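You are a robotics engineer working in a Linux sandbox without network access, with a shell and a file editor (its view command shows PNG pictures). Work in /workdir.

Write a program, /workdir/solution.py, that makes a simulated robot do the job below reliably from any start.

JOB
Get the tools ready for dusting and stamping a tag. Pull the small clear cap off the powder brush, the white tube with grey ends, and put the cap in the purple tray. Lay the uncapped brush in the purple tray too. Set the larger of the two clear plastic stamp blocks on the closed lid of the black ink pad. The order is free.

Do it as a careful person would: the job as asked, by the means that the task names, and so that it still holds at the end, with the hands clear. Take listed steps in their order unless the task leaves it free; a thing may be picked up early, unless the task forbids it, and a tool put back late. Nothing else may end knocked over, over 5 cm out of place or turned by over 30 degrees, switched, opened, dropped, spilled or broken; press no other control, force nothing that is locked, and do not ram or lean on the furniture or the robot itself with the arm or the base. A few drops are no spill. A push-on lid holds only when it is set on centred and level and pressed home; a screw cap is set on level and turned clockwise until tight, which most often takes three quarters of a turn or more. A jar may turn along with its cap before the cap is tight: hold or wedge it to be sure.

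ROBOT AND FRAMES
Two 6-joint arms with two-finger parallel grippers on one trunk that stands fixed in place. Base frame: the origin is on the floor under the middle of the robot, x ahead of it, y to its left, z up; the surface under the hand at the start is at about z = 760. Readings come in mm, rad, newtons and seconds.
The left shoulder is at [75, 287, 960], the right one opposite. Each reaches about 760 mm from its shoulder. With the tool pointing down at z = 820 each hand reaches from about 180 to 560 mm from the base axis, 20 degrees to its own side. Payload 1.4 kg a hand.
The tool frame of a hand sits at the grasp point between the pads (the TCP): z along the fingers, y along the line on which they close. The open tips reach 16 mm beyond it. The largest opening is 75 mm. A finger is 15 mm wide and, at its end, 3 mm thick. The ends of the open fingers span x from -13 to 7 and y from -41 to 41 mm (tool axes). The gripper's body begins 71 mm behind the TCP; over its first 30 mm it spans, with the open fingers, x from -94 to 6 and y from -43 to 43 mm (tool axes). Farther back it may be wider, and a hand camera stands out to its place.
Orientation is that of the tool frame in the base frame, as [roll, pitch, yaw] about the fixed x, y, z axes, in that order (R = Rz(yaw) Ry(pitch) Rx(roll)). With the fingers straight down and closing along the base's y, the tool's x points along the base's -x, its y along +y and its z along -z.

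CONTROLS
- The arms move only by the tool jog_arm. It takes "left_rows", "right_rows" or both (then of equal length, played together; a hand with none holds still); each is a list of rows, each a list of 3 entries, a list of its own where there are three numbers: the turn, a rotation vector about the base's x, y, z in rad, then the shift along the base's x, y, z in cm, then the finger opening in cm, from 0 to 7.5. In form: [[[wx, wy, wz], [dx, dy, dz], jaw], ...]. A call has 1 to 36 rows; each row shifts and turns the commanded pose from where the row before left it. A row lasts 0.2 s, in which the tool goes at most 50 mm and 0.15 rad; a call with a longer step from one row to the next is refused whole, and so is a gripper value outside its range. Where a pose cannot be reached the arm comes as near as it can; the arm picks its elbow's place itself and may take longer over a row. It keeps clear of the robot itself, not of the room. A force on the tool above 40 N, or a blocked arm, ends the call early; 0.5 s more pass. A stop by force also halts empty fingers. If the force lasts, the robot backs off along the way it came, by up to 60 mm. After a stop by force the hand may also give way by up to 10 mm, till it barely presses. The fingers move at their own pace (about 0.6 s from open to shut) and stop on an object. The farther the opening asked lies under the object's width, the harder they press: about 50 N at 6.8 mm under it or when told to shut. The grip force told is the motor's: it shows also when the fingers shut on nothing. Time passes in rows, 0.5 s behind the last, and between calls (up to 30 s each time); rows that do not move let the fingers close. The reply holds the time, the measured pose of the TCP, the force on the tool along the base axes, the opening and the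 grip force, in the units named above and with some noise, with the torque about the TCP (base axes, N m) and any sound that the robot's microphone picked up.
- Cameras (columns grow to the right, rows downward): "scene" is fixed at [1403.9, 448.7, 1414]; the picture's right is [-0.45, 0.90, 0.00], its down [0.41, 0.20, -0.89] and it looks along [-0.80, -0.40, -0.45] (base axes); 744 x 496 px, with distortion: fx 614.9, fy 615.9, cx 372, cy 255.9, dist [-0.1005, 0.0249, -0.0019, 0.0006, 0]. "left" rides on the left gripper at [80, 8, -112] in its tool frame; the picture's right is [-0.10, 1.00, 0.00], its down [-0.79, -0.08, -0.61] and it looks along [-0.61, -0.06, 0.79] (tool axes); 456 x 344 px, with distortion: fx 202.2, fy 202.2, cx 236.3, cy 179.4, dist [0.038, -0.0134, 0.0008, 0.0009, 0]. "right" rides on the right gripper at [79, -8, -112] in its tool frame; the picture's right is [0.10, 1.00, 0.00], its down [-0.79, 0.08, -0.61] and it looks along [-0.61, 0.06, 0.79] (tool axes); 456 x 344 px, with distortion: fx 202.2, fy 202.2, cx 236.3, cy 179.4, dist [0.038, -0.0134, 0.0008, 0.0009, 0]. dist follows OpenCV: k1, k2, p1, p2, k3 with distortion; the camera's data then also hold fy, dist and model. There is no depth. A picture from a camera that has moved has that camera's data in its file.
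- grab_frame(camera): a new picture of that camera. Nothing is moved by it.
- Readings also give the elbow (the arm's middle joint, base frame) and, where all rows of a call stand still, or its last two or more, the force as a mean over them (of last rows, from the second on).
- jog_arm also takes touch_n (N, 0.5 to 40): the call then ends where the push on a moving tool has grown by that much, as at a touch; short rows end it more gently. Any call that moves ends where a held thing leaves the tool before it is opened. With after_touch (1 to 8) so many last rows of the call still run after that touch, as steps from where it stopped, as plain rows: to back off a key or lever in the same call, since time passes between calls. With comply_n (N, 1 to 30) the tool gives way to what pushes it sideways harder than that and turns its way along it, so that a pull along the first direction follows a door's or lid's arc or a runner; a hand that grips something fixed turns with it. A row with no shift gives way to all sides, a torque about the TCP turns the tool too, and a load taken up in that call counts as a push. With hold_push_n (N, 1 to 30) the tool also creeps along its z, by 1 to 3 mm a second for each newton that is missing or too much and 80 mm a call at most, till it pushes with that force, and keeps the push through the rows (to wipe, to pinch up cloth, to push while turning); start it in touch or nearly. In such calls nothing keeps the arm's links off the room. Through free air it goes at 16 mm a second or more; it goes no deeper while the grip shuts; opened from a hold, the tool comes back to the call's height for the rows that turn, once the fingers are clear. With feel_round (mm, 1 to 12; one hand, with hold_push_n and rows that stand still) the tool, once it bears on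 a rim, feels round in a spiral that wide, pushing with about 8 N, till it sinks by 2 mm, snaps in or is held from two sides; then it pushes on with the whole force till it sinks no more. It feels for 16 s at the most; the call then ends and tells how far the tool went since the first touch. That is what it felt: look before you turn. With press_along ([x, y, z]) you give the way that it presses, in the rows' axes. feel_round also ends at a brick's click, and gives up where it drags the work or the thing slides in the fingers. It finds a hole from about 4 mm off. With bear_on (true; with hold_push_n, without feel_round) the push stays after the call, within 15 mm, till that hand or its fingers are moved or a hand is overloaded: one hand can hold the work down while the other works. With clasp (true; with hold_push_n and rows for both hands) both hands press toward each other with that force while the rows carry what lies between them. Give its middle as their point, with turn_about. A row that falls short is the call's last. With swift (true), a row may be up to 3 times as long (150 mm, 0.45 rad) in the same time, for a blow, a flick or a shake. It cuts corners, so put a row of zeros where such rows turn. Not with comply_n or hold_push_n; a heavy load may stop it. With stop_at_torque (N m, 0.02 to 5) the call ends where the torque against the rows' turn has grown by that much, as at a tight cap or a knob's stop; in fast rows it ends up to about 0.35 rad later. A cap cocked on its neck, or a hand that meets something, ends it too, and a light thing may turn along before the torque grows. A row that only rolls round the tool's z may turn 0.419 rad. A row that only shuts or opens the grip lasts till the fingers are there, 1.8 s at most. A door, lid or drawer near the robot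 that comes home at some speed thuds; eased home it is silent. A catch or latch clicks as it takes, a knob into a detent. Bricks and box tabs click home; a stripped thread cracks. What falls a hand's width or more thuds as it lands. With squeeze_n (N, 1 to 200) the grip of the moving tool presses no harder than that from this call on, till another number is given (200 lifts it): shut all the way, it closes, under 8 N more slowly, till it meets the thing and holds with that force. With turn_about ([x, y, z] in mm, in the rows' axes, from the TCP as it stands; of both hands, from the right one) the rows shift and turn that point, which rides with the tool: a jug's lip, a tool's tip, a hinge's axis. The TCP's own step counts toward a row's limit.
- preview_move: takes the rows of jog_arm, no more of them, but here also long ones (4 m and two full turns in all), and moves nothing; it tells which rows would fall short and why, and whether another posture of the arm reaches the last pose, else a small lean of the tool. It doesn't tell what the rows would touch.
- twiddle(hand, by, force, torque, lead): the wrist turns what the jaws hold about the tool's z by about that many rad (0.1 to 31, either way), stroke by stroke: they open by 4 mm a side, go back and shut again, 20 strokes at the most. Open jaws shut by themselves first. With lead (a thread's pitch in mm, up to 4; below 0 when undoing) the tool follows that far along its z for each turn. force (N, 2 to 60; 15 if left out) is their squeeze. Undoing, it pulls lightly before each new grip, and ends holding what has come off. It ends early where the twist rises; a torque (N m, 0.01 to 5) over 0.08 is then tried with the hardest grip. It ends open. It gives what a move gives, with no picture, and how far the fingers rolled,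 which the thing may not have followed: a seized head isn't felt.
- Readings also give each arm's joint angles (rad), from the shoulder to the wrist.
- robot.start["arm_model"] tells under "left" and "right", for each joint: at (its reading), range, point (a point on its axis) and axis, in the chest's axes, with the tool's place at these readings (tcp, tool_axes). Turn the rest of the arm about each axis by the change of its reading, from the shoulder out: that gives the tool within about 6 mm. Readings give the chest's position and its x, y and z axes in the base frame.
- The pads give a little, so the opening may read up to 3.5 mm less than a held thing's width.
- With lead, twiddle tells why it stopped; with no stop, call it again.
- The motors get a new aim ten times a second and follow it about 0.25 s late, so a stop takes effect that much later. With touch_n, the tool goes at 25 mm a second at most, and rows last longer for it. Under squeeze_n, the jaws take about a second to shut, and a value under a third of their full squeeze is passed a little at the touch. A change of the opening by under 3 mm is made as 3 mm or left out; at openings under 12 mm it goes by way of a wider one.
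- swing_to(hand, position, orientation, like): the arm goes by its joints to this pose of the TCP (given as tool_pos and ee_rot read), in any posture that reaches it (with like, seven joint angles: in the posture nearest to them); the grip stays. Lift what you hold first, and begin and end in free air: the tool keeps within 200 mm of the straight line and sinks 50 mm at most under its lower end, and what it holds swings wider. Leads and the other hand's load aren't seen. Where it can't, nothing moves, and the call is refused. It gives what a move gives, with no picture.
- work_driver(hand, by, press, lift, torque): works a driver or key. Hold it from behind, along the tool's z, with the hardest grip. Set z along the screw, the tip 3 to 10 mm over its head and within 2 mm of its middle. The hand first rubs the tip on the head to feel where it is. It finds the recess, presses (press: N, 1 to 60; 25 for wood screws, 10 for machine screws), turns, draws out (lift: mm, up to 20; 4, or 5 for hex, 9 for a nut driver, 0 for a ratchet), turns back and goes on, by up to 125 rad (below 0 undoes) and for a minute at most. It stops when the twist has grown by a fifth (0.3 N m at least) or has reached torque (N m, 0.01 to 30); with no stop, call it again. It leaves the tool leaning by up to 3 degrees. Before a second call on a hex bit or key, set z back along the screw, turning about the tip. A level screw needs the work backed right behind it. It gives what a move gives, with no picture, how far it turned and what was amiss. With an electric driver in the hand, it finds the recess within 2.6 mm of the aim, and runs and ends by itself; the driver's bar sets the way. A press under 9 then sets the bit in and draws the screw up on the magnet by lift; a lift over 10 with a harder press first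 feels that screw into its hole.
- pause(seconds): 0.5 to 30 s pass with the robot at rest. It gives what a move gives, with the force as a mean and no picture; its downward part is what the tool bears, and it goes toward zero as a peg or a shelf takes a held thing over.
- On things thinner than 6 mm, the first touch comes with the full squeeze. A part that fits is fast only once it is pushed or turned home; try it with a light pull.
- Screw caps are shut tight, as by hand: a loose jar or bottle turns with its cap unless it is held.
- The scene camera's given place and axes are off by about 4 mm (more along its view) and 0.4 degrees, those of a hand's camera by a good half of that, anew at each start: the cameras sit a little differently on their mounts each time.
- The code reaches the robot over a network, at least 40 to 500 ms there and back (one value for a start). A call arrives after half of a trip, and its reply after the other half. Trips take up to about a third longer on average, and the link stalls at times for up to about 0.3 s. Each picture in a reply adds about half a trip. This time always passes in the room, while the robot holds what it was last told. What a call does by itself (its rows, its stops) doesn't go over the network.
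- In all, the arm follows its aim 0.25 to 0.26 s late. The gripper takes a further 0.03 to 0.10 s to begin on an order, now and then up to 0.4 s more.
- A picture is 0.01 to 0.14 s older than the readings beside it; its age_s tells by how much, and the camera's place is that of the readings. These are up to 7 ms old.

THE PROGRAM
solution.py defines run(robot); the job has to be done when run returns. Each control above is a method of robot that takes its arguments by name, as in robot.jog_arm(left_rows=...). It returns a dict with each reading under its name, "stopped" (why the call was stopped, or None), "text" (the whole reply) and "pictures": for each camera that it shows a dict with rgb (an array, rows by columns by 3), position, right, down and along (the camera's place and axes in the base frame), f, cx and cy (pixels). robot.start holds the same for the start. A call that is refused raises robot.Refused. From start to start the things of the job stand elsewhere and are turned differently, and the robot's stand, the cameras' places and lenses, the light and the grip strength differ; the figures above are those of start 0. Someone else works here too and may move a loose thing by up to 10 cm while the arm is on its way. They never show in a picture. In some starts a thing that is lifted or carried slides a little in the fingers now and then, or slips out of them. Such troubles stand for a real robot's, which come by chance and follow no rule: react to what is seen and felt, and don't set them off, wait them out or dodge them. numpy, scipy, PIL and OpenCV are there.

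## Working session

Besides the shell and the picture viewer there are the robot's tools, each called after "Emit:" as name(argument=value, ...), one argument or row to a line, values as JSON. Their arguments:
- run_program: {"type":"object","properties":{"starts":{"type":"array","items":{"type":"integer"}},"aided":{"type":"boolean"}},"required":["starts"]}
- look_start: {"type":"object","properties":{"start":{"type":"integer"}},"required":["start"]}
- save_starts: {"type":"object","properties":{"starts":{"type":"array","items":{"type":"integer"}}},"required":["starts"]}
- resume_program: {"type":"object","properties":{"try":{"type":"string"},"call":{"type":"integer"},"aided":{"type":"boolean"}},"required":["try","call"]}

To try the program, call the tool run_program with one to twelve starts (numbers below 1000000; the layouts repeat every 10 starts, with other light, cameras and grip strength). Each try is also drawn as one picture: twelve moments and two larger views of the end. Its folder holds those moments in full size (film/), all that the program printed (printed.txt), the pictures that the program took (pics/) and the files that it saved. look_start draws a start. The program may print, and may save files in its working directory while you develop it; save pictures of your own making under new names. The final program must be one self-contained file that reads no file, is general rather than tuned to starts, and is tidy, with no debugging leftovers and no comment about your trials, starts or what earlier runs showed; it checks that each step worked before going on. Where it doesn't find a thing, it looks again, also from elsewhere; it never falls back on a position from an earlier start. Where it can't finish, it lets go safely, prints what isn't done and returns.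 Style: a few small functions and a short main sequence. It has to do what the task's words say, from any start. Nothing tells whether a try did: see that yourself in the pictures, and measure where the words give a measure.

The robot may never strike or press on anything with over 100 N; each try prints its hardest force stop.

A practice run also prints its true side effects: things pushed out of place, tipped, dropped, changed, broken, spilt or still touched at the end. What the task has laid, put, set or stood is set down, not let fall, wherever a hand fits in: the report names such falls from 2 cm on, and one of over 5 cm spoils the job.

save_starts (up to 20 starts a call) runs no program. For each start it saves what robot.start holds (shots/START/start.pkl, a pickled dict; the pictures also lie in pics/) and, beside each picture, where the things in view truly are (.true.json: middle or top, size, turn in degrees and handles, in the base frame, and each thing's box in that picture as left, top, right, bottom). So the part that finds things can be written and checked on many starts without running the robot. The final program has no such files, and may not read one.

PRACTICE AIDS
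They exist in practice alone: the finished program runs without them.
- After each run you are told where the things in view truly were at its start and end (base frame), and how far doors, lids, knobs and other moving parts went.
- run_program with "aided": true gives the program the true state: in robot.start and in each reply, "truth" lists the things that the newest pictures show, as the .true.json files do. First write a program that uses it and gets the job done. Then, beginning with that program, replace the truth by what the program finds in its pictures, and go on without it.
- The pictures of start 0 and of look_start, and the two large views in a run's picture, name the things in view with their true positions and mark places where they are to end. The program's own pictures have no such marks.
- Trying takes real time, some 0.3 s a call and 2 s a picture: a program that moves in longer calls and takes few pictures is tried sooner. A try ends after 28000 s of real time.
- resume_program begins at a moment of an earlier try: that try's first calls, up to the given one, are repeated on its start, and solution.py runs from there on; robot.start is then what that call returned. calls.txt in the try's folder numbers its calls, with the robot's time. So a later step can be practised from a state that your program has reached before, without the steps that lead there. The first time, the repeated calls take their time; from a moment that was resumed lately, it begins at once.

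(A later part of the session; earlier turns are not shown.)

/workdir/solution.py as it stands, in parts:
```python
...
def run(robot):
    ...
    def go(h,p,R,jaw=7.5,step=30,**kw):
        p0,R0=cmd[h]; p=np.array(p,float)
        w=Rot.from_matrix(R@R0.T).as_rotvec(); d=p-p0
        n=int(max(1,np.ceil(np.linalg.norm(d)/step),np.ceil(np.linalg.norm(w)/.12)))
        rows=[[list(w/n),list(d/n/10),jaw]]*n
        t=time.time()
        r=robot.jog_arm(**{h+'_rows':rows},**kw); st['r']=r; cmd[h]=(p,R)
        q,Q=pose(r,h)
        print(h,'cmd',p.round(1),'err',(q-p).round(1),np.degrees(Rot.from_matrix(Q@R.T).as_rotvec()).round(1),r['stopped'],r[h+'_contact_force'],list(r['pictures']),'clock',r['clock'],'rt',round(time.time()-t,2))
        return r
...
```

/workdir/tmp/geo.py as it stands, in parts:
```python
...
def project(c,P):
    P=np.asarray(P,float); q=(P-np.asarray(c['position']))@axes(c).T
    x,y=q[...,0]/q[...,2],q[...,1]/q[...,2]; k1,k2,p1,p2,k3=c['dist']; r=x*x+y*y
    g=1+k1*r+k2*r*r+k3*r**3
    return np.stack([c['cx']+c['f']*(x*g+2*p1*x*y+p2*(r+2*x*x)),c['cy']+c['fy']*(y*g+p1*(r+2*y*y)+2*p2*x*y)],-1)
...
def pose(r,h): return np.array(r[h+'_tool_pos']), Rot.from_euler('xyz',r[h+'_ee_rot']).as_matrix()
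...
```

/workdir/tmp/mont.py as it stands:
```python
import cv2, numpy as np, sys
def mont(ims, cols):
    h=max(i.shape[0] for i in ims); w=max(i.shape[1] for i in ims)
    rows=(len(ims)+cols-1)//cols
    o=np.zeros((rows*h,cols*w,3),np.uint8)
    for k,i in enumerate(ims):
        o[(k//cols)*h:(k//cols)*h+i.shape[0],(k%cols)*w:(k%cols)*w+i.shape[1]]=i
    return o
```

View /workdir/tmp/h2.png

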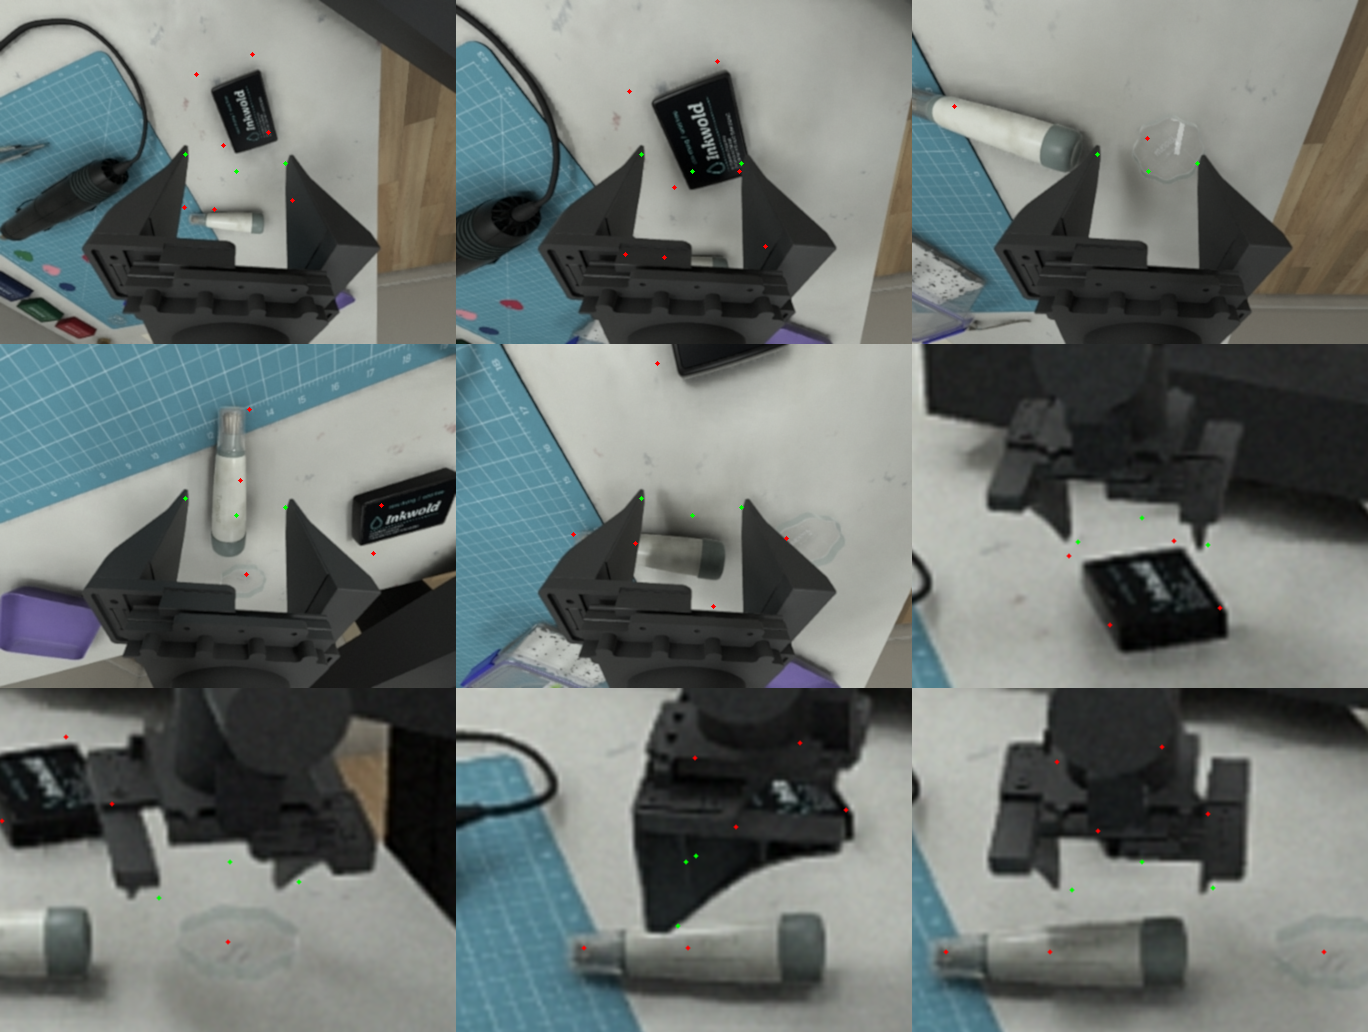

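```bash
cd /workdir; python - <<'E'
import sys; sys.path.insert(0,'tmp')
from mont import *; from geo import *
L=pickle.load(open('runs/002_start0/log.pkl','rb'))
ims=[];g=[];l=[]
for tag,c,r in L[1:]:
    if c!='right' or tag not in('stamp150','stamp90','stamp45','touch','brush90'): continue
    cam=r['pictures'][c]
    u={'stamp150':(255,106),'stamp90':(254,141),'stamp45':(255,150),'touch':(358,195),'brush90':(238,213)}[tag]
    im=cv2.getRectSubPix(cam['rgb'],(90,90),u)
    f=np.log(cv2.GaussianBlur(im.astype(np.float32),(0,0),.6)+2)
    up=lambda a:cv2.resize(a,None,fx=3.5,fy=3.5,interpolation=cv2.INTER_CUBIC)
    ims.append(up(im[...,::-1]))
    d=(f[...,1]+f[...,2])/2-f[...,0]; d-=np.median(d); g.append(up(np.clip(100+d*2000,0,255).astype(np.uint8))[...,None].repeat(3,2))
    d=f.mean(2); d-=np.median(d); l.append(up(np.clip(128+d*600,0,255).astype(np.uint8))[...,None].repeat(3,2))
cv2.imwrite('tmp/h2.png',mont(ims+g+l,5))
E
```

```text
(no output)
```

View /workdir/tmp/h2.png

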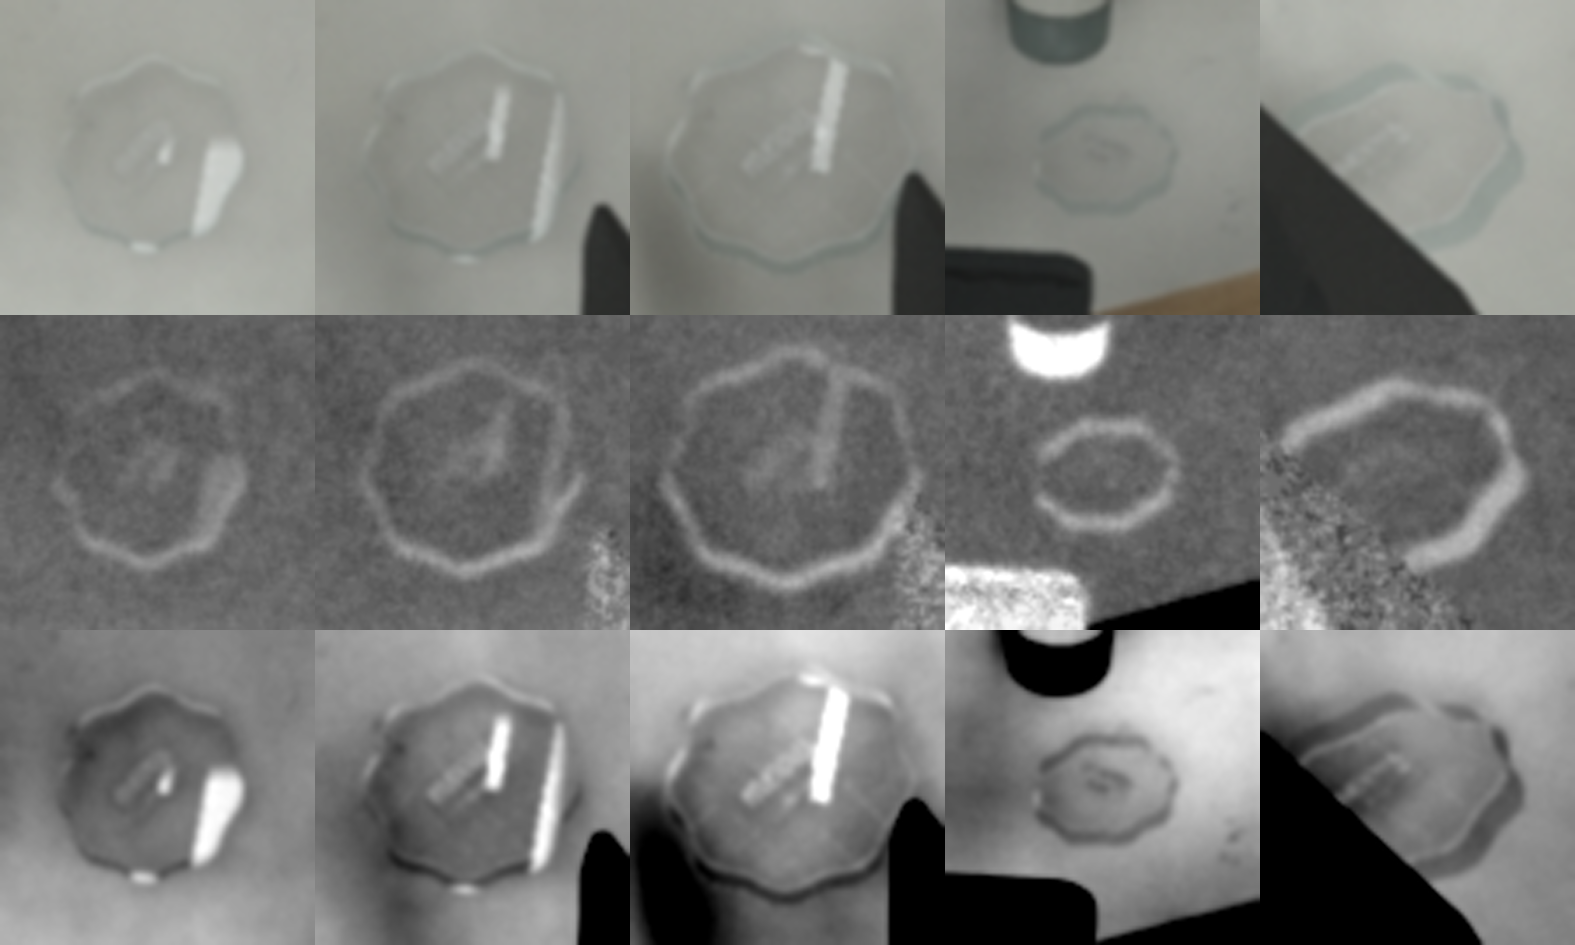

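```bash
cd /workdir; cat > tmp/kin.py <<'E'
import numpy as np, pickle
from scipy.spatial.transform import Rotation as Rot
def fk(m,q):
    R=np.eye(3); t=np.zeros(3)
    for a,p,d in zip(m['axis'],m['point'],np.array(q)-m['at']):
        Q=Rot.from_rotvec(np.array(a)*d).as_matrix(); p=np.array(p)
        t=t+R@(p-Q@p); R=R@Q
    return R@np.array(m['tcp'])+t+[0,0,960], R@np.array(m['tool_axes']).T
E
python - <<'E'
import sys; sys.path.insert(0,'tmp')
from kin import *; from geo import pose
np.set_printoptions(precision=3,suppress=True,linewidth=150)
S0=pickle.load(open('shots/0/start.pkl','rb')); M=S0['arm_model']
for s in range(1,20,4):
    S=pickle.load(open(f'shots/{s}/start.pkl','rb'))
    for h in('left','right'):
        p,R=fk(M[h],S[h+'_joint angles']); P,Q=pose(S,h); print(s,h,P,p-P,Rot.from_matrix(R@Q.T).as_rotvec(),S[h+'_joint angles'],S['chest position'])
for h in('left','right'):
    m=M[h]; q0=np.array([0,0,0,np.pi/2,np.pi/2,np.pi/2,0])
    R=np.eye(3); t=np.zeros(3)
    for a,p,d in zip(m['axis'],m['point'],q0-m['at']):
        p=np.array(p); print(h,R@p+t,R@a)
        Q=Rot.from_rotvec(np.array(a)*d).as_matrix(); t=t+R@(p-Q@p); R=R@Q
    print(fk(m,q0))
E
```

```text
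1 left [264.5  75.1 998.4] [-0.293 -0.118  0.046] [-0.     0.     0.001] [0.74, 0.239, 0.0, 1.482, 1.415, 1.578, 0.74] [0.1, 0.2, 960.0]
1 right [ 242.  -484.4  967.3] [-0.208 -0.183 -0.063] [-0.001  0.001 -0.   ] [-0.681, 0.073, 0.0, 1.801, 1.264, 1.58, -0.674] [0.1, 0.2, 960.0]
5 left [295.7 154.3 994.1] [ 0.034 -0.017 -0.112] [-0.001 -0.     0.   ] [0.478, 0.168, 0.0, 1.588, 1.388, 1.567, 0.48] [-0.0, -0.0, 960.2]
5 right [ 303.4 -137.   969.5] [-0.341 -0.032 -0.201] [-0.001  0.002  0.   ] [0.513, 0.222, 0.0, 1.621, 1.299, 1.564, 0.511] [-0.0, -0.0, 960.2]
9 left [299.8 143.1 969.6] [ 0.24  -0.11  -0.208] [ 0.002 -0.    -0.002] [0.503, 0.201, 0.0, 1.646, 1.295, 1.566, 0.499] [-0.0, -0.2, 960.0]
9 right [ 254.4 -474.3  967.3] [0.009 0.026 0.338] [-0.001 -0.    -0.   ] [-0.627, 0.084, 0.0, 1.787, 1.264, 1.58, -0.62] [-0.0, -0.2, 960.0]
13 left [306.8 127.8 969.9] [-0.298  0.469  0.198] [ 0.     0.001 -0.   ] [0.531, 0.248, 0.0, 1.585, 1.306, 1.564, 0.527] [-0.0, 0.0, 960.1]
13 right [ 260.6 -466.3  968.1] [ 0.124 -0.251 -0.108] [ 0.  0. -0.] [-0.595, 0.087, 0.0, 1.782, 1.267, 1.576, -0.593] [-0.0, 0.0, 960.1]
17 left [268.3  51.7 969.5] [ 0.055 -0.001  0.043] [0.001 0.    0.001] [0.78, 0.314, 0.0, 1.501, 1.325, 1.576, 0.777] [0.0, -0.1, 960.0]
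17 right [ 319.8 -229.2  969.6] [0.096 0.216 0.01 ] [ 0.    -0.001  0.   ] [0.225, 0.152, 0.0, 1.703, 1.286, 1.562, 0.223] [0.0, -0.1, 960.0]
left [ 60.  300.  -40.9] [ 0.  0. -1.]
left [ 80.001 299.958   0.   ] [-0.  1.  0.]
left [ 80.001 299.958   0.   ] [0. 0. 0.]
left [ 79.985 299.982 264.035] [-0.  1. -0.]
left [325.003 299.935 324.02 ] [-0.  1.  0.]
left [364.501 300.08  249.954] [ 1.  0. -0.]
left [324.991 300.042 214.719] [0. 0. 1.]
(array([ 280.937,  300.022, 1043.67 ]), array([[-1., -0., -0.],
       [-0.,  1., -0.],
       [ 0., -0., -1.]]))
right [  60.  -300.   -40.9] [0. 0. 1.]
right [  80.006 -299.964    0.   ] [-0.  1.  0.]
right [  80.006 -299.964    0.   ] [0. 0. 0.]
right [  80.02  -299.965  263.977] [-0.  1.  0.]
right [ 324.96  -299.966  323.96 ] [-0.  1. -0.]
right [ 364.506 -300.011  250.055] [-1. -0. -0.]
right [ 324.99  -299.989  214.755] [ 0.  0. -1.]
(array([ 280.99 , -299.957, 1043.67 ]), array([[-1., -0.,  0.],
       [-0.,  1.,  0.],
       [-0.,  0., -1.]]))
```

```bash
cd /workdir; cat > tmp/base.py <<'E'
import numpy as np, pickle, time
from scipy.spatial.transform import Rotation as Rot
UP=np.array([0,0,1.])
SHOULDER={'left':np.array([60,300,960.]),'right':np.array([60,-300,960.])}
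def turn(v): return Rot.from_rotvec(v).as_matrix()
def heading(a): return np.array([np.cos(a),np.sin(a),0])
def unit(v): return v/np.linalg.norm(v)
def wrap(a): return (a+np.pi)%(2*np.pi)-np.pi
def pose(r,h): return np.array(r[h+'_tool_pos']), Rot.from_euler('xyz',r[h+'_ee_rot']).as_matrix()
def down(yaw):
    x=heading(yaw); return np.c_[x,np.cross(-UP,x),-UP]
def ik(h,p,R):
    x,y,z=R.T; w=p-166.3*z-44*x-SHOULDER[h]; az=np.arctan2(w[1],w[0]); e=heading(az); n=np.cross(UP,e)
    side=np.arcsin(z@n); pitch=np.arctan2(-z[2],z@e)
    r,hh=w@e-20-74*np.cos(pitch),w[2]+74*np.sin(pitch); d=np.hypot(r,hh)
    if d>516: return None
    a=np.arctan2(hh,r); up=a+np.arccos((264**2+d*d-252.2**2)/(528*d)); fo=a-np.arccos((252.2**2+d*d-264**2)/(504.4*d))-.2402
    x0=np.cross(n,np.cos(pitch)*e-np.sin(pitch)*UP)
    return np.array([az,np.pi/2-up,up-fo,pitch+fo,side,np.arctan2(np.cross(x0,x)@z,x0@x)]),d
def fk(h,q):
    Y=np.array([0,1.,0]); R=turn(UP*q[0]); p=SHOULDER[h]+R@[20,0,0]
    R=R@turn(Y*q[1]); p=p+R@[0,0,264]
    R=R@turn(Y*(q[2]-np.pi/2)); p=p+R@[245,0,60]
    R=R@turn(Y*q[3]); p=p+R@[74,0,0]
    R=R@turn(UP*q[4])@turn([q[5],0,0])@np.array([[0,0,1],[0,1,0],[-1,0,0.]])
    return p+R@[44,0,166.3],R
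def qread(r,h):
    q=np.array(r[h+'_joint angles'])[[0,1,3,4,5,6]]; q[4]-=np.pi/2
    return q*([-1,1,1,1,1,-1] if h=='left' else [1,1,1,1,-1,1])
def ok(h,p,R):
    s=ik(h,p,R); return s is not None and s[1]<508 and abs(s[0][3])<1.5 and abs(s[0][4])<1.45 and abs(s[0][5])<2.0
E
python - <<'E'
import sys; sys.path.insert(0,'tmp')
from base import *
np.set_printoptions(precision=3,suppress=True,linewidth=150)
for s in (0,5,6,4):
    S=pickle.load(open(f'shots/{s}/start.pkl','rb'))
    for h in('left','right'):
        p,R=pose(S,h); q,d=ik(h,p,R); print(q,qread(S,h),fk(h,q)[0]-p,abs(fk(h,q)[1]-R).max())
E
cat tmp/base.py > solution.py; cat >> solution.py <<'E'
def run(robot):
    LOG=[]; rng=np.random.default_rng(1)
    cmd={h:pose(robot.start,h) for h in('left','right')}
    def go(h,p,R,jaw=7.5):
        q0=ik(h,*cmd[h])[0]; q1=ik(h,p,R)[0]
        n=int(max(2,np.ceil(np.linalg.norm(p-cmd[h][0])/25),np.ceil(np.linalg.norm(q1-q0)/.09)))
        rows=[]; p0=cmd[h][0]
        for i in range(1,n+1):
            P,Q=fk(h,q0+(q1-q0)*i/n)
            P[2]=max(P[2],min(p0[2],p[2]))
            rows.append([list(Rot.from_matrix(Q@cmd[h][1].T).as_rotvec()),list((P-cmd[h][0])/10),jaw]); cmd[h]=(P,Q)
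        for i in range(0,n,36): r=robot.jog_arm(**{h+'_rows':rows[i:i+36]})
        r.pop('truth',None)
        if r['stopped']: print(r['stopped'])
        return r
    T={t['name']:t for t in robot.start['truth']}
    b=np.array(T['anti-static powder brush']['centre']); s=np.array(T['large clear stamp']['centre']); k=np.array(T['ink pad lid']['centre']); t=np.array(T['powder tray'].get('top',T['powder tray'].get('centre')))
    park={'left':np.array([260,400,950.]),'right':np.array([260,-400,950.])}
    for h in park: go(h,park[h],down(np.pi))
    LOG.append(('scene',None,None,None,robot.grab_frame(camera='scene')['pictures']['scene']))
    for h,targets in (('right',[k,k,k,s,s,b,b,b,b]),('left',[t,t,t,t,t,t,b,b,k,s])):
        for c in targets:
            for _ in range(3000):
                e=unit((c-SHOULDER[h])*[1,1,0]); az=np.arctan2(e[1],e[0])
                R=turn(np.cross(e,UP)*rng.uniform(0,.6)*(rng.random()<.6))@down(az+np.pi+rng.uniform(-1.8,1.8))
                p=c+[0,0,rng.uniform(70,110)]+R@[-25,0,0]*[1,1,0]
                if ok(h,p,R) and ok(h,p+[0,0,30],R): break
            else: continue
            for dz in (30,0):
                r=go(h,p+[0,0,dz],R,jaw=rng.choice([0,7.5]) if dz else r[h+'_width']/10*.999)
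                LOG.append((h,cmd[h],r,None,robot.grab_frame(camera=h)['pictures'][h] if dz==0 else None))
        go(h,cmd[h][0]+[0,0,30],cmd[h][1]); go(h,park[h],down(np.pi))
    pickle.dump((T,LOG),open('log.pkl','wb'))
E
```

```text
[-0.705  0.164  1.555  1.418  0.003 -0.704] [-0.705  0.164  1.555  1.419  0.003 -0.703] [ 0.031 -0.026 -0.004] 4.440892098500626e-16
[-0.62   0.081  1.793  1.275 -0.012 -0.621] [-0.62   0.082  1.792  1.276 -0.012 -0.621] [ 0.032 -0.023 -0.01 ] 3.3306690738754696e-16
[-0.478  0.168  1.587  1.389 -0.003 -0.48 ] [-0.478  0.168  1.588  1.388 -0.004 -0.48 ] [ 0.036 -0.019 -0.005] 3.3306690738754696e-16
[0.513 0.222 1.621 1.298 0.007 0.511] [0.513 0.222 1.621 1.299 0.007 0.511] [ 0.035  0.019 -0.009] 3.3306690738754696e-16
[-0.493  0.192  1.655  1.297 -0.008 -0.495] [-0.494  0.192  1.656  1.295 -0.007 -0.494] [ 0.035 -0.019 -0.009] 2.220446049250313e-16
[-0.512  0.087  1.647  1.401 -0.003 -0.51 ] [-0.511  0.089  1.646  1.401 -0.003 -0.51 ] [ 0.035 -0.02  -0.004] 2.220446049250313e-16
[-0.507  0.209  1.635  1.293 -0.005 -0.503] [-0.506  0.208  1.635  1.293 -0.005 -0.504] [ 0.035 -0.019 -0.009] 5.551115123125783e-16
[-0.489  0.088  1.705  1.351 -0.014 -0.489] [-0.49   0.087  1.705  1.351 -0.014 -0.489] [ 0.035 -0.019 -0.007] 3.3306690738754696e-16
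```

```bash
cd /workdir; tail -40 solution.py | head -8; ls runs
```

```text
    R=R@turn(UP*q[4])@turn([q[5],0,0])@np.array([[0,0,1],[0,1,0],[-1,0,0.]])
    return p+R@[44,0,166.3],R
def qread(r,h):
    q=np.array(r[h+'_joint angles'])[[0,1,3,4,5,6]]; q[4]-=np.pi/2
    return q*([-1,1,1,1,1,-1] if h=='left' else [1,1,1,1,-1,1])
def ok(h,p,R):
    s=ik(h,p,R); return s is not None and s[1]<508 and abs(s[0][3])<1.5 and abs(s[0][4])<1.45 and abs(s[0][5])<2.0
def run(robot):
002_start0
```

Emit:
run_program(
  starts=[0,1,4,5,7,8],
  aided=true,
)

```text
start 0: the program crashed; ended at 22 s after 14 calls; force stops 0; side effects: none; picture: runs/003_start0/film.png
truly, at the start (base frame, mm): anti-static powder brush middle [472.0, -137.0, 776.0], turned -143.0 degrees; powder tray top [607.0, 162.0, 763.0], turned 84.0 degrees; large clear stamp middle [394.0, -18.0, 766.0], turned 178.0 degrees; ink pad lid middle [290.0, -191.0, 772.0], turned -135.0 degrees; gel pen middle [162.0, -621.0, 764.0], turned -137.0 degrees; heat tool cord middle [399.0, -616.0, 768.0]; tweezer arm middle [489.0, -485.0, 768.0], turned to -0.0 degrees (shut 0.0, open 4.0); cross-lock tweezers middle [507.0, -493.0, 770.0], turned -51.0 degrees; gel pen middle [226.0, -704.0, 764.0], turned -128.0 degrees; heat tool middle [539.0, -397.0, 792.0], turned -35.0 degrees; watermark ink pad middle [290.0, -191.0, 767.0], turned -135.0 degrees; heat tool switch middle [531.0, -357.0, 792.0], turned to -0.0 degrees (shut 0.0, open -22.0); card strip middle [35.0, -672.0, 760.0], turned -132.0 degrees; card strip middle [81.0, -718.0, 760.0], turned -137.0 degrees; wire stand middle [593.0, -435.0, 773.0], turned to -0.0 degrees (shut 0.0, open 62.0); brush cap middle [494.0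, -187.0, 774.0], turned -143.0 degrees
truly, at the end (base frame, mm): anti-static powder brush middle [472.0, -137.0, 776.0], turned -143.0 degrees; powder tray top [607.0, 162.0, 763.0], turned 84.0 degrees; large clear stamp middle [394.0, -18.0, 766.0], turned 178.0 degrees; ink pad lid middle [290.0, -191.0, 772.0], turned -135.0 degrees; brush cap middle [494.0, -187.0, 774.0], turned -143.0 degrees; watermark ink pad middle [290.0, -191.0, 767.0], turned -135.0 degrees; powder tray middle [607.0, 162.0, 770.0], turned 84.0 degrees; heat tool switch middle [531.0, -357.0, 792.0], turned to -0.0 degrees (shut 0.0, open -22.0); powder box lid middle [741.0, -151.0, 815.0], turned -108.0 degrees; embossing powder box middle [741.0, -151.0, 789.0], turned -108.0 degrees; right powder box latch middle [712.0, -239.0, 811.0], turned to -0.0 degrees (shut 0.0, open 100.0); left powder box latch middle [770.0, -63.0, 811.0], turned to -0.0 degrees (shut 0.0, open 100.0); heat tool middle [539.0, -397.0, 792.0], turned -35.0 degrees; craft mat middle [672.0, -318.0, 761.0], turned -135.0 degrees; wire stand middle [593.0, -435.0, 773.0], turned to -0.0 degrees (shut 0.0, open 62.0); heart tag middle [713.0, -351.0, 763.0], turned -114.0 degrees
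truly, parts that move: tweezer arm turns from 0 (shut) to 4 (open) degrees: -0 at the start, -0 to -0 on the way, -0 at the end; heat tool switch turns from 0 (shut) to -22 (open) degrees: -0 at the start, -0 to -0 on the way, -0 at the end; wire stand turns from 0 (shut) to 62 (open) degrees: -0 at the start, -0 to -0 on the way, -0 at the end; right powder box latch turns from 0 (shut) to 100 (open) degrees: -0 at the start, -0 to -0 on the way, -0 at the end; left powder box latch turns from 0 (shut) to 100 (open) degrees: -0 at the start, -0 to -0 on the way, -0 at the end
Traceback (most recent call last):
  File "solution.py", line 61, in run
    r=go(h,p+[0,0,dz],R,jaw=rng.choice([0,7.5]) if dz else r[h+'_width']/10*.999)
  File "solution.py", line 43, in go
    for i in range(0,n,36): r=robot.jog_arm(**{h+'_rows':rows[i:i+36]})
                              ~~~~~~~~~~~~~^^^^^^^^^^^^^^^^^^^^^^^^^^^^
Refused: 7.50249 is not a number from 0 to 7.5

start 1: the program ran to its end; ended at 138 s after 67 calls; force stops 0; side effects: none; picture: runs/003_start1/film.png
truly, at the start (base frame, mm): anti-static powder brush middle [542.0, -137.0, 776.0], turned -143.0 degrees; powder tray top [682.0, 103.0, 763.0], turned 21.0 degrees; large clear stamp middle [257.0, -128.0, 766.0], turned -96.0 degrees; ink pad lid middle [361.0, -191.0, 772.0], turned -135.0 degrees; gel pen middle [233.0, -621.0, 764.0], turned -137.0 degrees; gel pen middle [296.0, -704.0, 764.0], turned -128.0 degrees; card strip middle [106.0, -672.0, 760.0], turned -132.0 degrees; card strip middle [152.0, -718.0, 760.0], turned -137.0 degrees; heat tool cord middle [470.0, -616.0, 768.0]; watermark ink pad middle [361.0, -191.0, 767.0], turned -135.0 degrees; tweezer arm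 middle [560.0, -485.0, 768.0], turned to -0.0 degrees (shut 0.0, open 4.0); cross-lock tweezers middle [577.0, -493.0, 770.0], turned -51.0 degrees; punch lever middle [318.0, -855.0, 818.0], turned to -0.0 degrees (shut 0.0, open 18.0); circle punch middle [317.0, -854.0, 785.0], turned 135.0 degrees; heat tool middle [610.0, -397.0, 792.0], turned -35.0 degrees; heat tool switch middle [602.0, -357.0, 792.0], turned to -0.0 degrees (shut 0.0, open -22.0)
truly, at the end (base frame, mm): anti-static powder brush middle [542.0, -137.0, 776.0], turned -143.0 degrees; powder tray top [682.0, 103.0, 763.0], turned 21.0 degrees; large clear stamp middle [257.0, -128.0, 766.0], turned -96.0 degrees; ink pad lid middle [361.0, -191.0, 772.0], turned -135.0 degrees; gel pen middle [233.0, -621.0, 764.0], turned -137.0 degrees; watermark ink pad middle [361.0, -191.0, 767.0], turned -135.0 degrees; heat tool cord middle [470.0, -616.0, 768.0]; tweezer arm middle [560.0, -485.0, 768.0], turned to -0.0 degrees (shut 0.0, open 4.0); gel pen middle [296.0, -704.0, 764.0], turned -128.0 degrees; card strip middle [106.0, -672.0, 760.0], turned -132.0 degrees; cross-lock tweezers middle [577.0, -493.0, 770.0], turned -51.0 degrees; heat tool middle [610.0, -397.0, 792.0], turned -35.0 degrees; heat tool switch middle [602.0, -357.0, 792.0], turned to -0.0 degrees (shut 0.0, open -22.0); card strip middle [152.0, -718.0, 760.0], turned -137.0 degrees; brush cap middle [565.0, -187.0, 774.0], turned -143.0 degrees; wire stand middle [663.0, -435.0, 773.0], turned to -0.0 degrees (shut 0.0, open 62.0)
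truly, parts that move: tweezer arm turns from 0 (shut) to 4 (open) degrees: -0 at the start, -0 to -0 on the way, -0 at the end; punch lever turns from 0 (shut) to 18 (open) degrees: -0 at the start, -0 to -0 on the way, -0 at the end; heat tool switch turns from 0 (shut) to -22 (open) degrees: -0 at the start, -0 to -0 on the way, -0 at the end; wire stand turns from 0 (shut) to 62 (open) degrees: -0 at the start, -0 to -0 on the way, -0 at the end; right powder box latch turns from 0 (shut) to 100 (open) degrees: -0 at the start, -0 to -0 on the way, -0 at the end; left powder box latch turns from 0 (shut) to 100 (open) degrees: -0 at the start, -0 to -0 on the way, -0 at the end

start 4: the program ran to its end; ended at 108 s after 64 calls; force stops 0; side effects: none; picture: runs/003_start4/film.png
truly, at the start (base frame, mm): anti-static powder brush middle [542.0, -66.0, 776.0], turned -143.0 degrees; powder tray top [662.0, 228.0, 763.0], turned 59.0 degrees; large clear stamp middle [392.0, 82.0, 766.0], turned 131.0 degrees; ink pad lid middle [361.0, -120.0, 772.0], turned -135.0 degrees; gel pen middle [233.0, -550.0, 764.0], turned -137.0 degrees; gel pen middle [296.0, -634.0, 764.0], turned -128.0 degrees; heat tool cord middle [470.0, -545.0, 768.0]; card strip middle [106.0, -601.0, 760.0], turned -132.0 degrees; card strip middle [152.0, -647.0, 760.0], turned -137.0 degrees; watermark ink pad middle [361.0, -120.0, 767.0], turned -135.0 degrees; tweezer arm middle [560.0, -414.0, 768.0], turned to -0.0 degrees (shut 0.0, open 4.0); cross-lock tweezers middle [577.0, -422.0, 770.0], turned -51.0 degrees; punch lever middle [318.0, -785.0, 818.0], turned to -0.0 degrees (shut 0.0, open 18.0); heat tool middle [610.0, -326.0, 792.0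], turned -35.0 degrees; heat tool switch middle [602.0, -286.0, 792.0], turned to -0.0 degrees (shut 0.0, open -22.0); circle punch middle [317.0, -784.0, 785.0], turned 135.0 degrees
truly, at the end (base frame, mm): anti-static powder brush middle [542.0, -66.0, 776.0], turned -143.0 degrees; powder tray top [662.0, 228.0, 763.0], turned 59.0 degrees; large clear stamp middle [392.0, 82.0, 766.0], turned 131.0 degrees; ink pad lid middle [361.0, -120.0, 772.0], turned -135.0 degrees; gel pen middle [233.0, -550.0, 764.0], turned -137.0 degrees; gel pen middle [296.0, -634.0, 764.0], turned -128.0 degrees; heat tool cord middle [470.0, -545.0, 768.0]; card strip middle [106.0, -601.0, 760.0], turned -132.0 degrees; card strip middle [152.0, -647.0, 760.0], turned -137.0 degrees; watermark ink pad middle [361.0, -120.0, 767.0], turned -135.0 degrees; tweezer arm middle [560.0, -414.0, 768.0], turned to -0.0 degrees (shut 0.0, open 4.0); cross-lock tweezers middle [577.0, -422.0, 770.0], turned -51.0 degrees; heat tool middle [610.0, -326.0, 792.0], turned -35.0 degrees; heat tool switch middle [602.0, -286.0, 792.0], turned to -0.0 degrees (shut 0.0, open -22.0); wire stand middle [663.0, -364.0, 773.0], turned to -0.0 degrees (shut 0.0, open 62.0); brush cap middle [565.0, -116.0, 774.0], turned -143.0 degrees
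truly, parts that move: tweezer arm turns from 0 (shut) to 4 (open) degrees: -0 at the start, -0 to -0 on the way, -0 at the end; punch lever turns from 0 (shut) to 18 (open) degrees: -0 at the start, -0 to -0 on the way, -0 at the end; heat tool switch turns from 0 (shut) to -22 (open) degrees: -0 at the start, -0 to -0 on the way, -0 at the end; wire stand turns from 0 (shut) to 62 (open) degrees: -0 at the start, -0 to -0 on the way, -0 at the end; right powder box latch turns from 0 (shut) to 100 (open) degrees: -0 at the start, -0 to -0 on the way, -0 at the end; left powder box latch turns from 0 (shut) to 100 (open) degrees: -0 at the start, -0 to -0 on the way, -0 at the end

start 5: the program ran to its end; ended at 127 s after 64 calls; force stops 0; side effects: none; picture: runs/003_start5/film.png
truly, at the start (base frame, mm): anti-static powder brush middle [472.0, -66.0, 776.0], turned -143.0 degrees; powder tray top [540.0, 130.0, 763.0], turned 162.0 degrees; large clear stamp middle [267.0, 26.0, 766.0], turned -31.0 degrees; ink pad lid middle [290.0, -120.0, 772.0], turned -135.0 degrees; watermark ink pad middle [290.0, -120.0, 767.0], turned -135.0 degrees; brush cap middle [494.0, -116.0, 774.0], turned -143.0 degrees; heat tool switch middle [531.0, -286.0, 792.0], turned to -0.0 degrees (shut 0.0, open -22.0); powder tray middle [540.0, 130.0, 770.0], turned 162.0 degrees; heat tool middle [539.0, -326.0, 792.0], turned -35.0 degrees; cross-lock tweezers middle [507.0, -422.0, 770.0], turned -51.0 degrees; tweezer arm middle [489.0, -414.0, 768.0], turned to -0.0 degrees (shut 0.0, open 4.0); wire stand middle [593.0, -364.0, 773.0], turned to -0.0 degrees (shut 0.0, open 62.0); craft mat middle [672.0, -247.0, 761.0], turned -135.0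 degrees; right powder box latch middle [712.0, -168.0, 811.0], turned to -0.0 degrees (shut 0.0, open 100.0)
truly, at the end (base frame, mm): anti-static powder brush middle [472.0, -66.0, 776.0], turned -143.0 degrees; powder tray top [540.0, 130.0, 763.0], turned 162.0 degrees; large clear stamp middle [267.0, 26.0, 766.0], turned -31.0 degrees; ink pad lid middle [290.0, -120.0, 772.0], turned -135.0 degrees; gel pen middle [162.0, -550.0, 764.0], turned -137.0 degrees; heat tool cord middle [399.0, -545.0, 768.0]; tweezer arm middle [489.0, -414.0, 768.0], turned to -0.0 degrees (shut 0.0, open 4.0); cross-lock tweezers middle [507.0, -422.0, 770.0], turned -51.0 degrees; gel pen middle [226.0, -634.0, 764.0], turned -128.0 degrees; heat tool middle [539.0, -326.0, 792.0], turned -35.0 degrees; heat tool switch middle [531.0, -286.0, 792.0], turned to -0.0 degrees (shut 0.0, open -22.0); watermark ink pad middle [290.0, -120.0, 767.0], turned -135.0 degrees; card strip middle [35.0, -601.0, 760.0], turned -132.0 degrees; card strip middle [81.0, -647.0, 760.0], turned -137.0 degrees; wire stand middle [593.0, -364.0, 773.0], turned to -0.0 degrees (shut 0.0, open 62.0); punch lever middle [247.0, -785.0, 818.0], turned to -0.0 degrees (shut 0.0, open 18.0)
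truly, parts that move: heat tool switch turns from 0 (shut) to -22 (open) degrees: -0 at the start, -0 to -0 on the way, -0 at the end; tweezer arm turns from 0 (shut) to 4 (open) degrees: -0 at the start, -0 to -0 on the way, -0 at the end; wire stand turns from 0 (shut) to 62 (open) degrees: -0 at the start, -0 to -0 on the way, -0 at the end; right powder box latch turns from 0 (shut) to 100 (open) degrees: -0 at the start, -0 to -0 on the way, -0 at the end; left powder box latch turns from 0 (shut) to 100 (open) degrees: -0 at the start, -0 to -0 on the way, -0 at the end; punch lever turns from 0 (shut) to 18 (open) degrees: -0 at the start, -0 to -0 on the way, -0 at the end

start 7: the program ran to its end; ended at 141 s after 65 calls; force stops 0; side effects: none; picture: runs/003_start7/film.png
truly, at the start (base frame, mm): anti-static powder brush middle [507.0, -173.0, 776.0], turned -143.0 degrees; powder tray top [655.0, 92.0, 763.0], turned -116.0 degrees; large clear stamp middle [237.0, -139.0, 766.0], turned 121.0 degrees; ink pad lid middle [325.0, -226.0, 772.0], turned -135.0 degrees; watermark ink pad middle [325.0, -226.0, 767.0], turned -135.0 degrees; brush cap middle [529.0, -222.0, 774.0], turned -143.0 degrees; heat tool switch middle [566.0, -392.0, 792.0], turned to -0.0 degrees (shut 0.0, open -22.0); heat tool middle [575.0, -432.0, 792.0], turned -35.0 degrees; powder tray middle [655.0, 92.0, 770.0], turned -116.0 degrees; cross-lock tweezers middle [542.0, -528.0, 770.0], turned -51.0 degrees; tweezer arm middle [525.0, -520.0, 768.0], turned to -0.0 degrees (shut 0.0, open 4.0); right powder box latch middle [747.0, -274.0, 811.0], turned to -0.0 degrees (shut 0.0, open 100.0); wire stand middle [628.0, -470.0, 773.0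], turned to -0.0 degrees (shut 0.0, open 62.0); craft mat middle [707.0, -354.0, 761.0], turned -135.0 degrees
truly, at the end (base frame, mm): anti-static powder brush middle [507.0, -173.0, 776.0], turned -143.0 degrees; powder tray top [655.0, 92.0, 763.0], turned -116.0 degrees; large clear stamp middle [237.0, -139.0, 766.0], turned 121.0 degrees; ink pad lid middle [325.0, -226.0, 772.0], turned -135.0 degrees; watermark ink pad middle [325.0, -226.0, 767.0], turned -135.0 degrees; gel pen middle [197.0, -656.0, 764.0], turned -137.0 degrees; tweezer arm middle [525.0, -520.0, 768.0], turned to -0.0 degrees (shut 0.0, open 4.0); heat tool switch middle [566.0, -392.0, 792.0], turned to -0.0 degrees (shut 0.0, open -22.0); heat tool middle [575.0, -432.0, 792.0], turned -35.0 degrees; cross-lock tweezers middle [542.0, -528.0, 770.0], turned -51.0 degrees; heat tool cord middle [434.0, -651.0, 768.0]; brush cap middle [529.0, -222.0, 774.0], turned -143.0 degrees; gel pen middle [261.0, -740.0, 764.0], turned -128.0 degrees; card strip middle [71.0, -707.0, 760.0], turned -132.0 degrees; wire stand middle [628.0, -470.0, 773.0], turned to -0.0 degrees (shut 0.0, open 62.0); card strip middle [117.0, -753.0, 760.0], turned -137.0 degrees
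truly, parts that move: heat tool switch turns from 0 (shut) to -22 (open) degrees: -0 at the start, -0 to -0 on the way, -0 at the end; tweezer arm turns from 0 (shut) to 4 (open) degrees: -0 at the start, -0 to -0 on the way, -0 at the end; right powder box latch turns from 0 (shut) to 100 (open) degrees: -0 at the start, -0 to -0 on the way, -0 at the end; wire stand turns from 0 (shut) to 62 (open) degrees: -0 at the start, -0 to -0 on the way, -0 at the end; left powder box latch turns from 0 (shut) to 100 (open) degrees: -0 at the start, -0 to -0 on the way, -0 at the end

start 8: the program crashed; ended at 24 s after 14 calls; force stops 0; side effects: none; picture: runs/003_start8/film.png
truly, at the start (base frame, mm): anti-static powder brush middle [507.0, -102.0, 776.0], turned -143.0 degrees; powder tray top [517.0, 173.0, 763.0], turned 125.0 degrees; large clear stamp middle [254.0, -90.0, 766.0], turned -107.0 degrees; ink pad lid middle [325.0, -156.0, 772.0], turned -135.0 degrees; watermark ink pad middle [325.0, -156.0, 767.0], turned -135.0 degrees; powder tray middle [517.0, 173.0, 770.0], turned 125.0 degrees; brush cap middle [529.0, -152.0, 774.0], turned -143.0 degrees; heat tool switch middle [566.0, -322.0, 792.0], turned to -0.0 degrees (shut 0.0, open -22.0); heat tool middle [575.0, -362.0, 792.0], turned -35.0 degrees; cross-lock tweezers middle [542.0, -458.0, 770.0], turned -51.0 degrees; tweezer arm middle [525.0, -450.0, 768.0], turned to -0.0 degrees (shut 0.0, open 4.0)
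truly, at the end (base frame, mm): anti-static powder brush middle [507.0, -102.0, 776.0], turned -143.0 degrees; powder tray top [517.0, 173.0, 763.0], turned 125.0 degrees; large clear stamp middle [254.0, -90.0, 766.0], turned -107.0 degrees; ink pad lid middle [325.0, -156.0, 772.0], turned -135.0 degrees; watermark ink pad middle [325.0, -156.0, 767.0], turned -135.0 degrees; brush cap middle [529.0, -152.0, 774.0], turned -143.0 degrees; heat tool switch middle [566.0, -322.0, 792.0], turned to -0.0 degrees (shut 0.0, open -22.0); powder tray middle [517.0, 173.0, 770.0], turned 125.0 degrees; heat tool middle [575.0, -362.0, 792.0], turned -35.0 degrees; cross-lock tweezers middle [542.0, -458.0, 770.0], turned -51.0 degrees; tweezer arm middle [525.0, -450.0, 768.0], turned to -0.0 degrees (shut 0.0, open 4.0)
truly, parts that move: heat tool switch turns from 0 (shut) to -22 (open) degrees: -0 at the start, -0 to -0 on the way, -0 at the end; tweezer arm turns from 0 (shut) to 4 (open) degrees: -0 at the start, -0 to -0 on the way, -0 at the end; wire stand turns from 0 (shut) to 62 (open) degrees: -0 at the start, -0 to -0 on the way, -0 at the end; punch lever turns from 0 (shut) to 18 (open) degrees: -0 at the start, -0 to -0 on the way, -0 at the end; right powder box latch turns from 0 (shut) to 100 (open) degrees: -0 at the start, -0 to -0 on the way, -0 at the end
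Traceback (most recent call last):
  File "solution.py", line 61, in run
    r=go(h,p+[0,0,dz],R,jaw=rng.choice([0,7.5]) if dz else r[h+'_width']/10*.999)
  File "solution.py", line 43, in go
    for i in range(0,n,36): r=robot.jog_arm(**{h+'_rows':rows[i:i+36]})
                              ~~~~~~~~~~~~~^^^^^^^^^^^^^^^^^^^^^^^^^^^^
Refused: 7.51248 is not a number from 0 to 7.5
```

```bash
cd /workdir; grep -ho '{"name": "craft mat"[^}]*}' shots/*/pics/*.true.json | head -1;  grep -ho '{"name": "small[^}]*}' shots/*/pics/*.true.json | head -2; python - <<'E'
import sys; sys.path.insert(0,'tmp')
from mont import *; from geo import *; from base import *
np.set_printoptions(precision=2,suppress=True,linewidth=150)
import matplotlib
E
python - <<'E'
import sys; sys.path.insert(0,'tmp')
from mont import *; from geo import *; from base import *
np.set_printoptions(precision=2,suppress=True,linewidth=150)
for s in (1,4,5,7):
    T,L=pickle.load(open(f'runs/003_start{s}/log.pkl','rb'))
    for H in('right','left'):
        prev=None; E=[];D=[]
        for h,c,r,_,pic in L[1:]:
            if h!=H: continue
            qc=ik(h,*c)[0]; q=qread(r,h)
            if prev is not None: E.append(np.degrees(qc-q)); D.append(np.degrees(qc-prev))
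            prev=qc
        E=np.array(E);D=np.array(D)
        print(s,H,' | '.join('%+.2f±%.2f %+.2f±%.2f'%(E[D[:,j]>2,j].mean(),E[D[:,j]>2,j].std(),E[D[:,j]<-2,j].mean(),E[D[:,j]<-2,j].std()) for j in range(6)))
T,L=pickle.load(open(f'runs/003_start5/log.pkl','rb'))
P=[l[4] for l in L[1:] if l[4] is not None]
def crop(c,p,w):
    u=project(c,p); return cv2.resize(cv2.getRectSubPix(c['rgb'][...,::-1].copy(),(w,w),(float(u[0]),float(u[1]))),(480,480),interpolation=cv2.INTER_CUBIC)
b=T['anti-static powder brush']['centre']
cv2.imwrite('tmp/h2.png',mont([crop(P[0],T['ink pad lid']['centre'],160),crop(P[5],b,160),crop(P[6],b,160),crop(P[7],b,160),crop(P[9],T['powder tray']['centre'],220),crop(P[10],T['powder tray']['centre'],220)],3))
E
```

```text
{"name": "craft mat", "centre": [672.0, -247.0, 761.0], "size": [610.0, 457.0, 3.0], "yaw": -135.0, "tilt": 0, "foot_top_z": [760.0, 763.0], "box": [-2, 128, 251, 284]}
1 right +0.11±0.18 -0.24±0.08 | +0.69±0.29 -0.75±0.09 | +0.28±0.22 -0.80±0.34 | +0.35±0.22 -0.24±0.17 | +0.24±0.05 -0.09±0.00 | +0.17±0.16 -0.61±0.12
1 left +0.30±0.00 -0.17±0.01 | +1.18±0.43 -0.93±0.02 | -0.11±0.54 -1.18±0.63 | +0.77±0.41 -0.03±0.33 | +0.24±0.07 -0.35±0.07 | +0.42±0.06 -0.27±0.11
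4 right +0.18±0.04 -0.19±0.01 | +0.72±0.26 -0.87±0.22 | +0.38±0.39 -0.61±0.46 | +0.38±0.26 -0.27±0.30 | +0.29±0.00 -0.18±0.15 | +0.18±0.07 -0.34±0.13
4 left +0.17±0.15 -0.23±0.04 | +0.56±0.19 -0.83±0.24 | +0.38±0.52 -0.19±0.39 | +0.11±0.24 -0.41±0.45 | +0.16±0.05 -0.34±0.12 | +0.37±0.08 -0.43±0.12
5 right +0.37±0.04 -0.11±0.02 | +0.48±0.12 -0.77±0.00 | +0.38±0.23 -0.48±0.24 | +0.23±0.22 -0.30±0.18 | +nan±nan -0.22±0.00 | +0.28±0.19 -0.30±0.14
5 left +0.19±0.07 -0.27±0.03 | +0.72±0.34 -0.61±0.20 | +0.22±0.38 -0.04±0.26 | -0.08±0.27 -0.29±0.35 | +0.19±0.01 -0.17±0.05 | +0.18±0.13 -0.50±0.10
7 right +0.17±0.08 -0.12±0.12 | +0.49±0.20 -0.95±0.16 | +0.47±0.38 -0.42±0.25 | +0.12±0.24 -0.30±0.33 | +0.14±0.00 -0.14±0.00 | +0.50±0.17 -0.35±0.09
7 left +0.20±0.08 -0.07±0.15 | +0.06±0.73 -0.83±0.30 | +0.36±0.70 +0.32±1.49 | -0.25±0.60 -0.40±0.43 | +0.31±0.05 -0.22±0.09 | +0.39±0.16 -0.34±0.13Traceback (most recent call last):
  File "<stdin>", line 4, in <module>
ModuleNotFoundError: No module named 'matplotlib'
<stdin>:14: RuntimeWarning: Mean of empty slice.
numpy/_core/_methods.py:144: RuntimeWarning: invalid value encountered in scalar divide
  ret = ret.dtype.type(ret / rcount)
numpy/_core/_methods.py:222: RuntimeWarning: Degrees of freedom <= 0 for slice
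  ret = _var(a, axis=axis, dtype=dtype, out=out, ddof=ddof,
numpy/_core/_methods.py:180: RuntimeWarning: invalid value encountered in divide
  arrmean = um.true_divide(arrmean, div, out=arrmean,
numpy/_core/_methods.py:214: RuntimeWarning: invalid value encountered in scalar divide
  ret = ret.dtype.type(ret / rcount)
```

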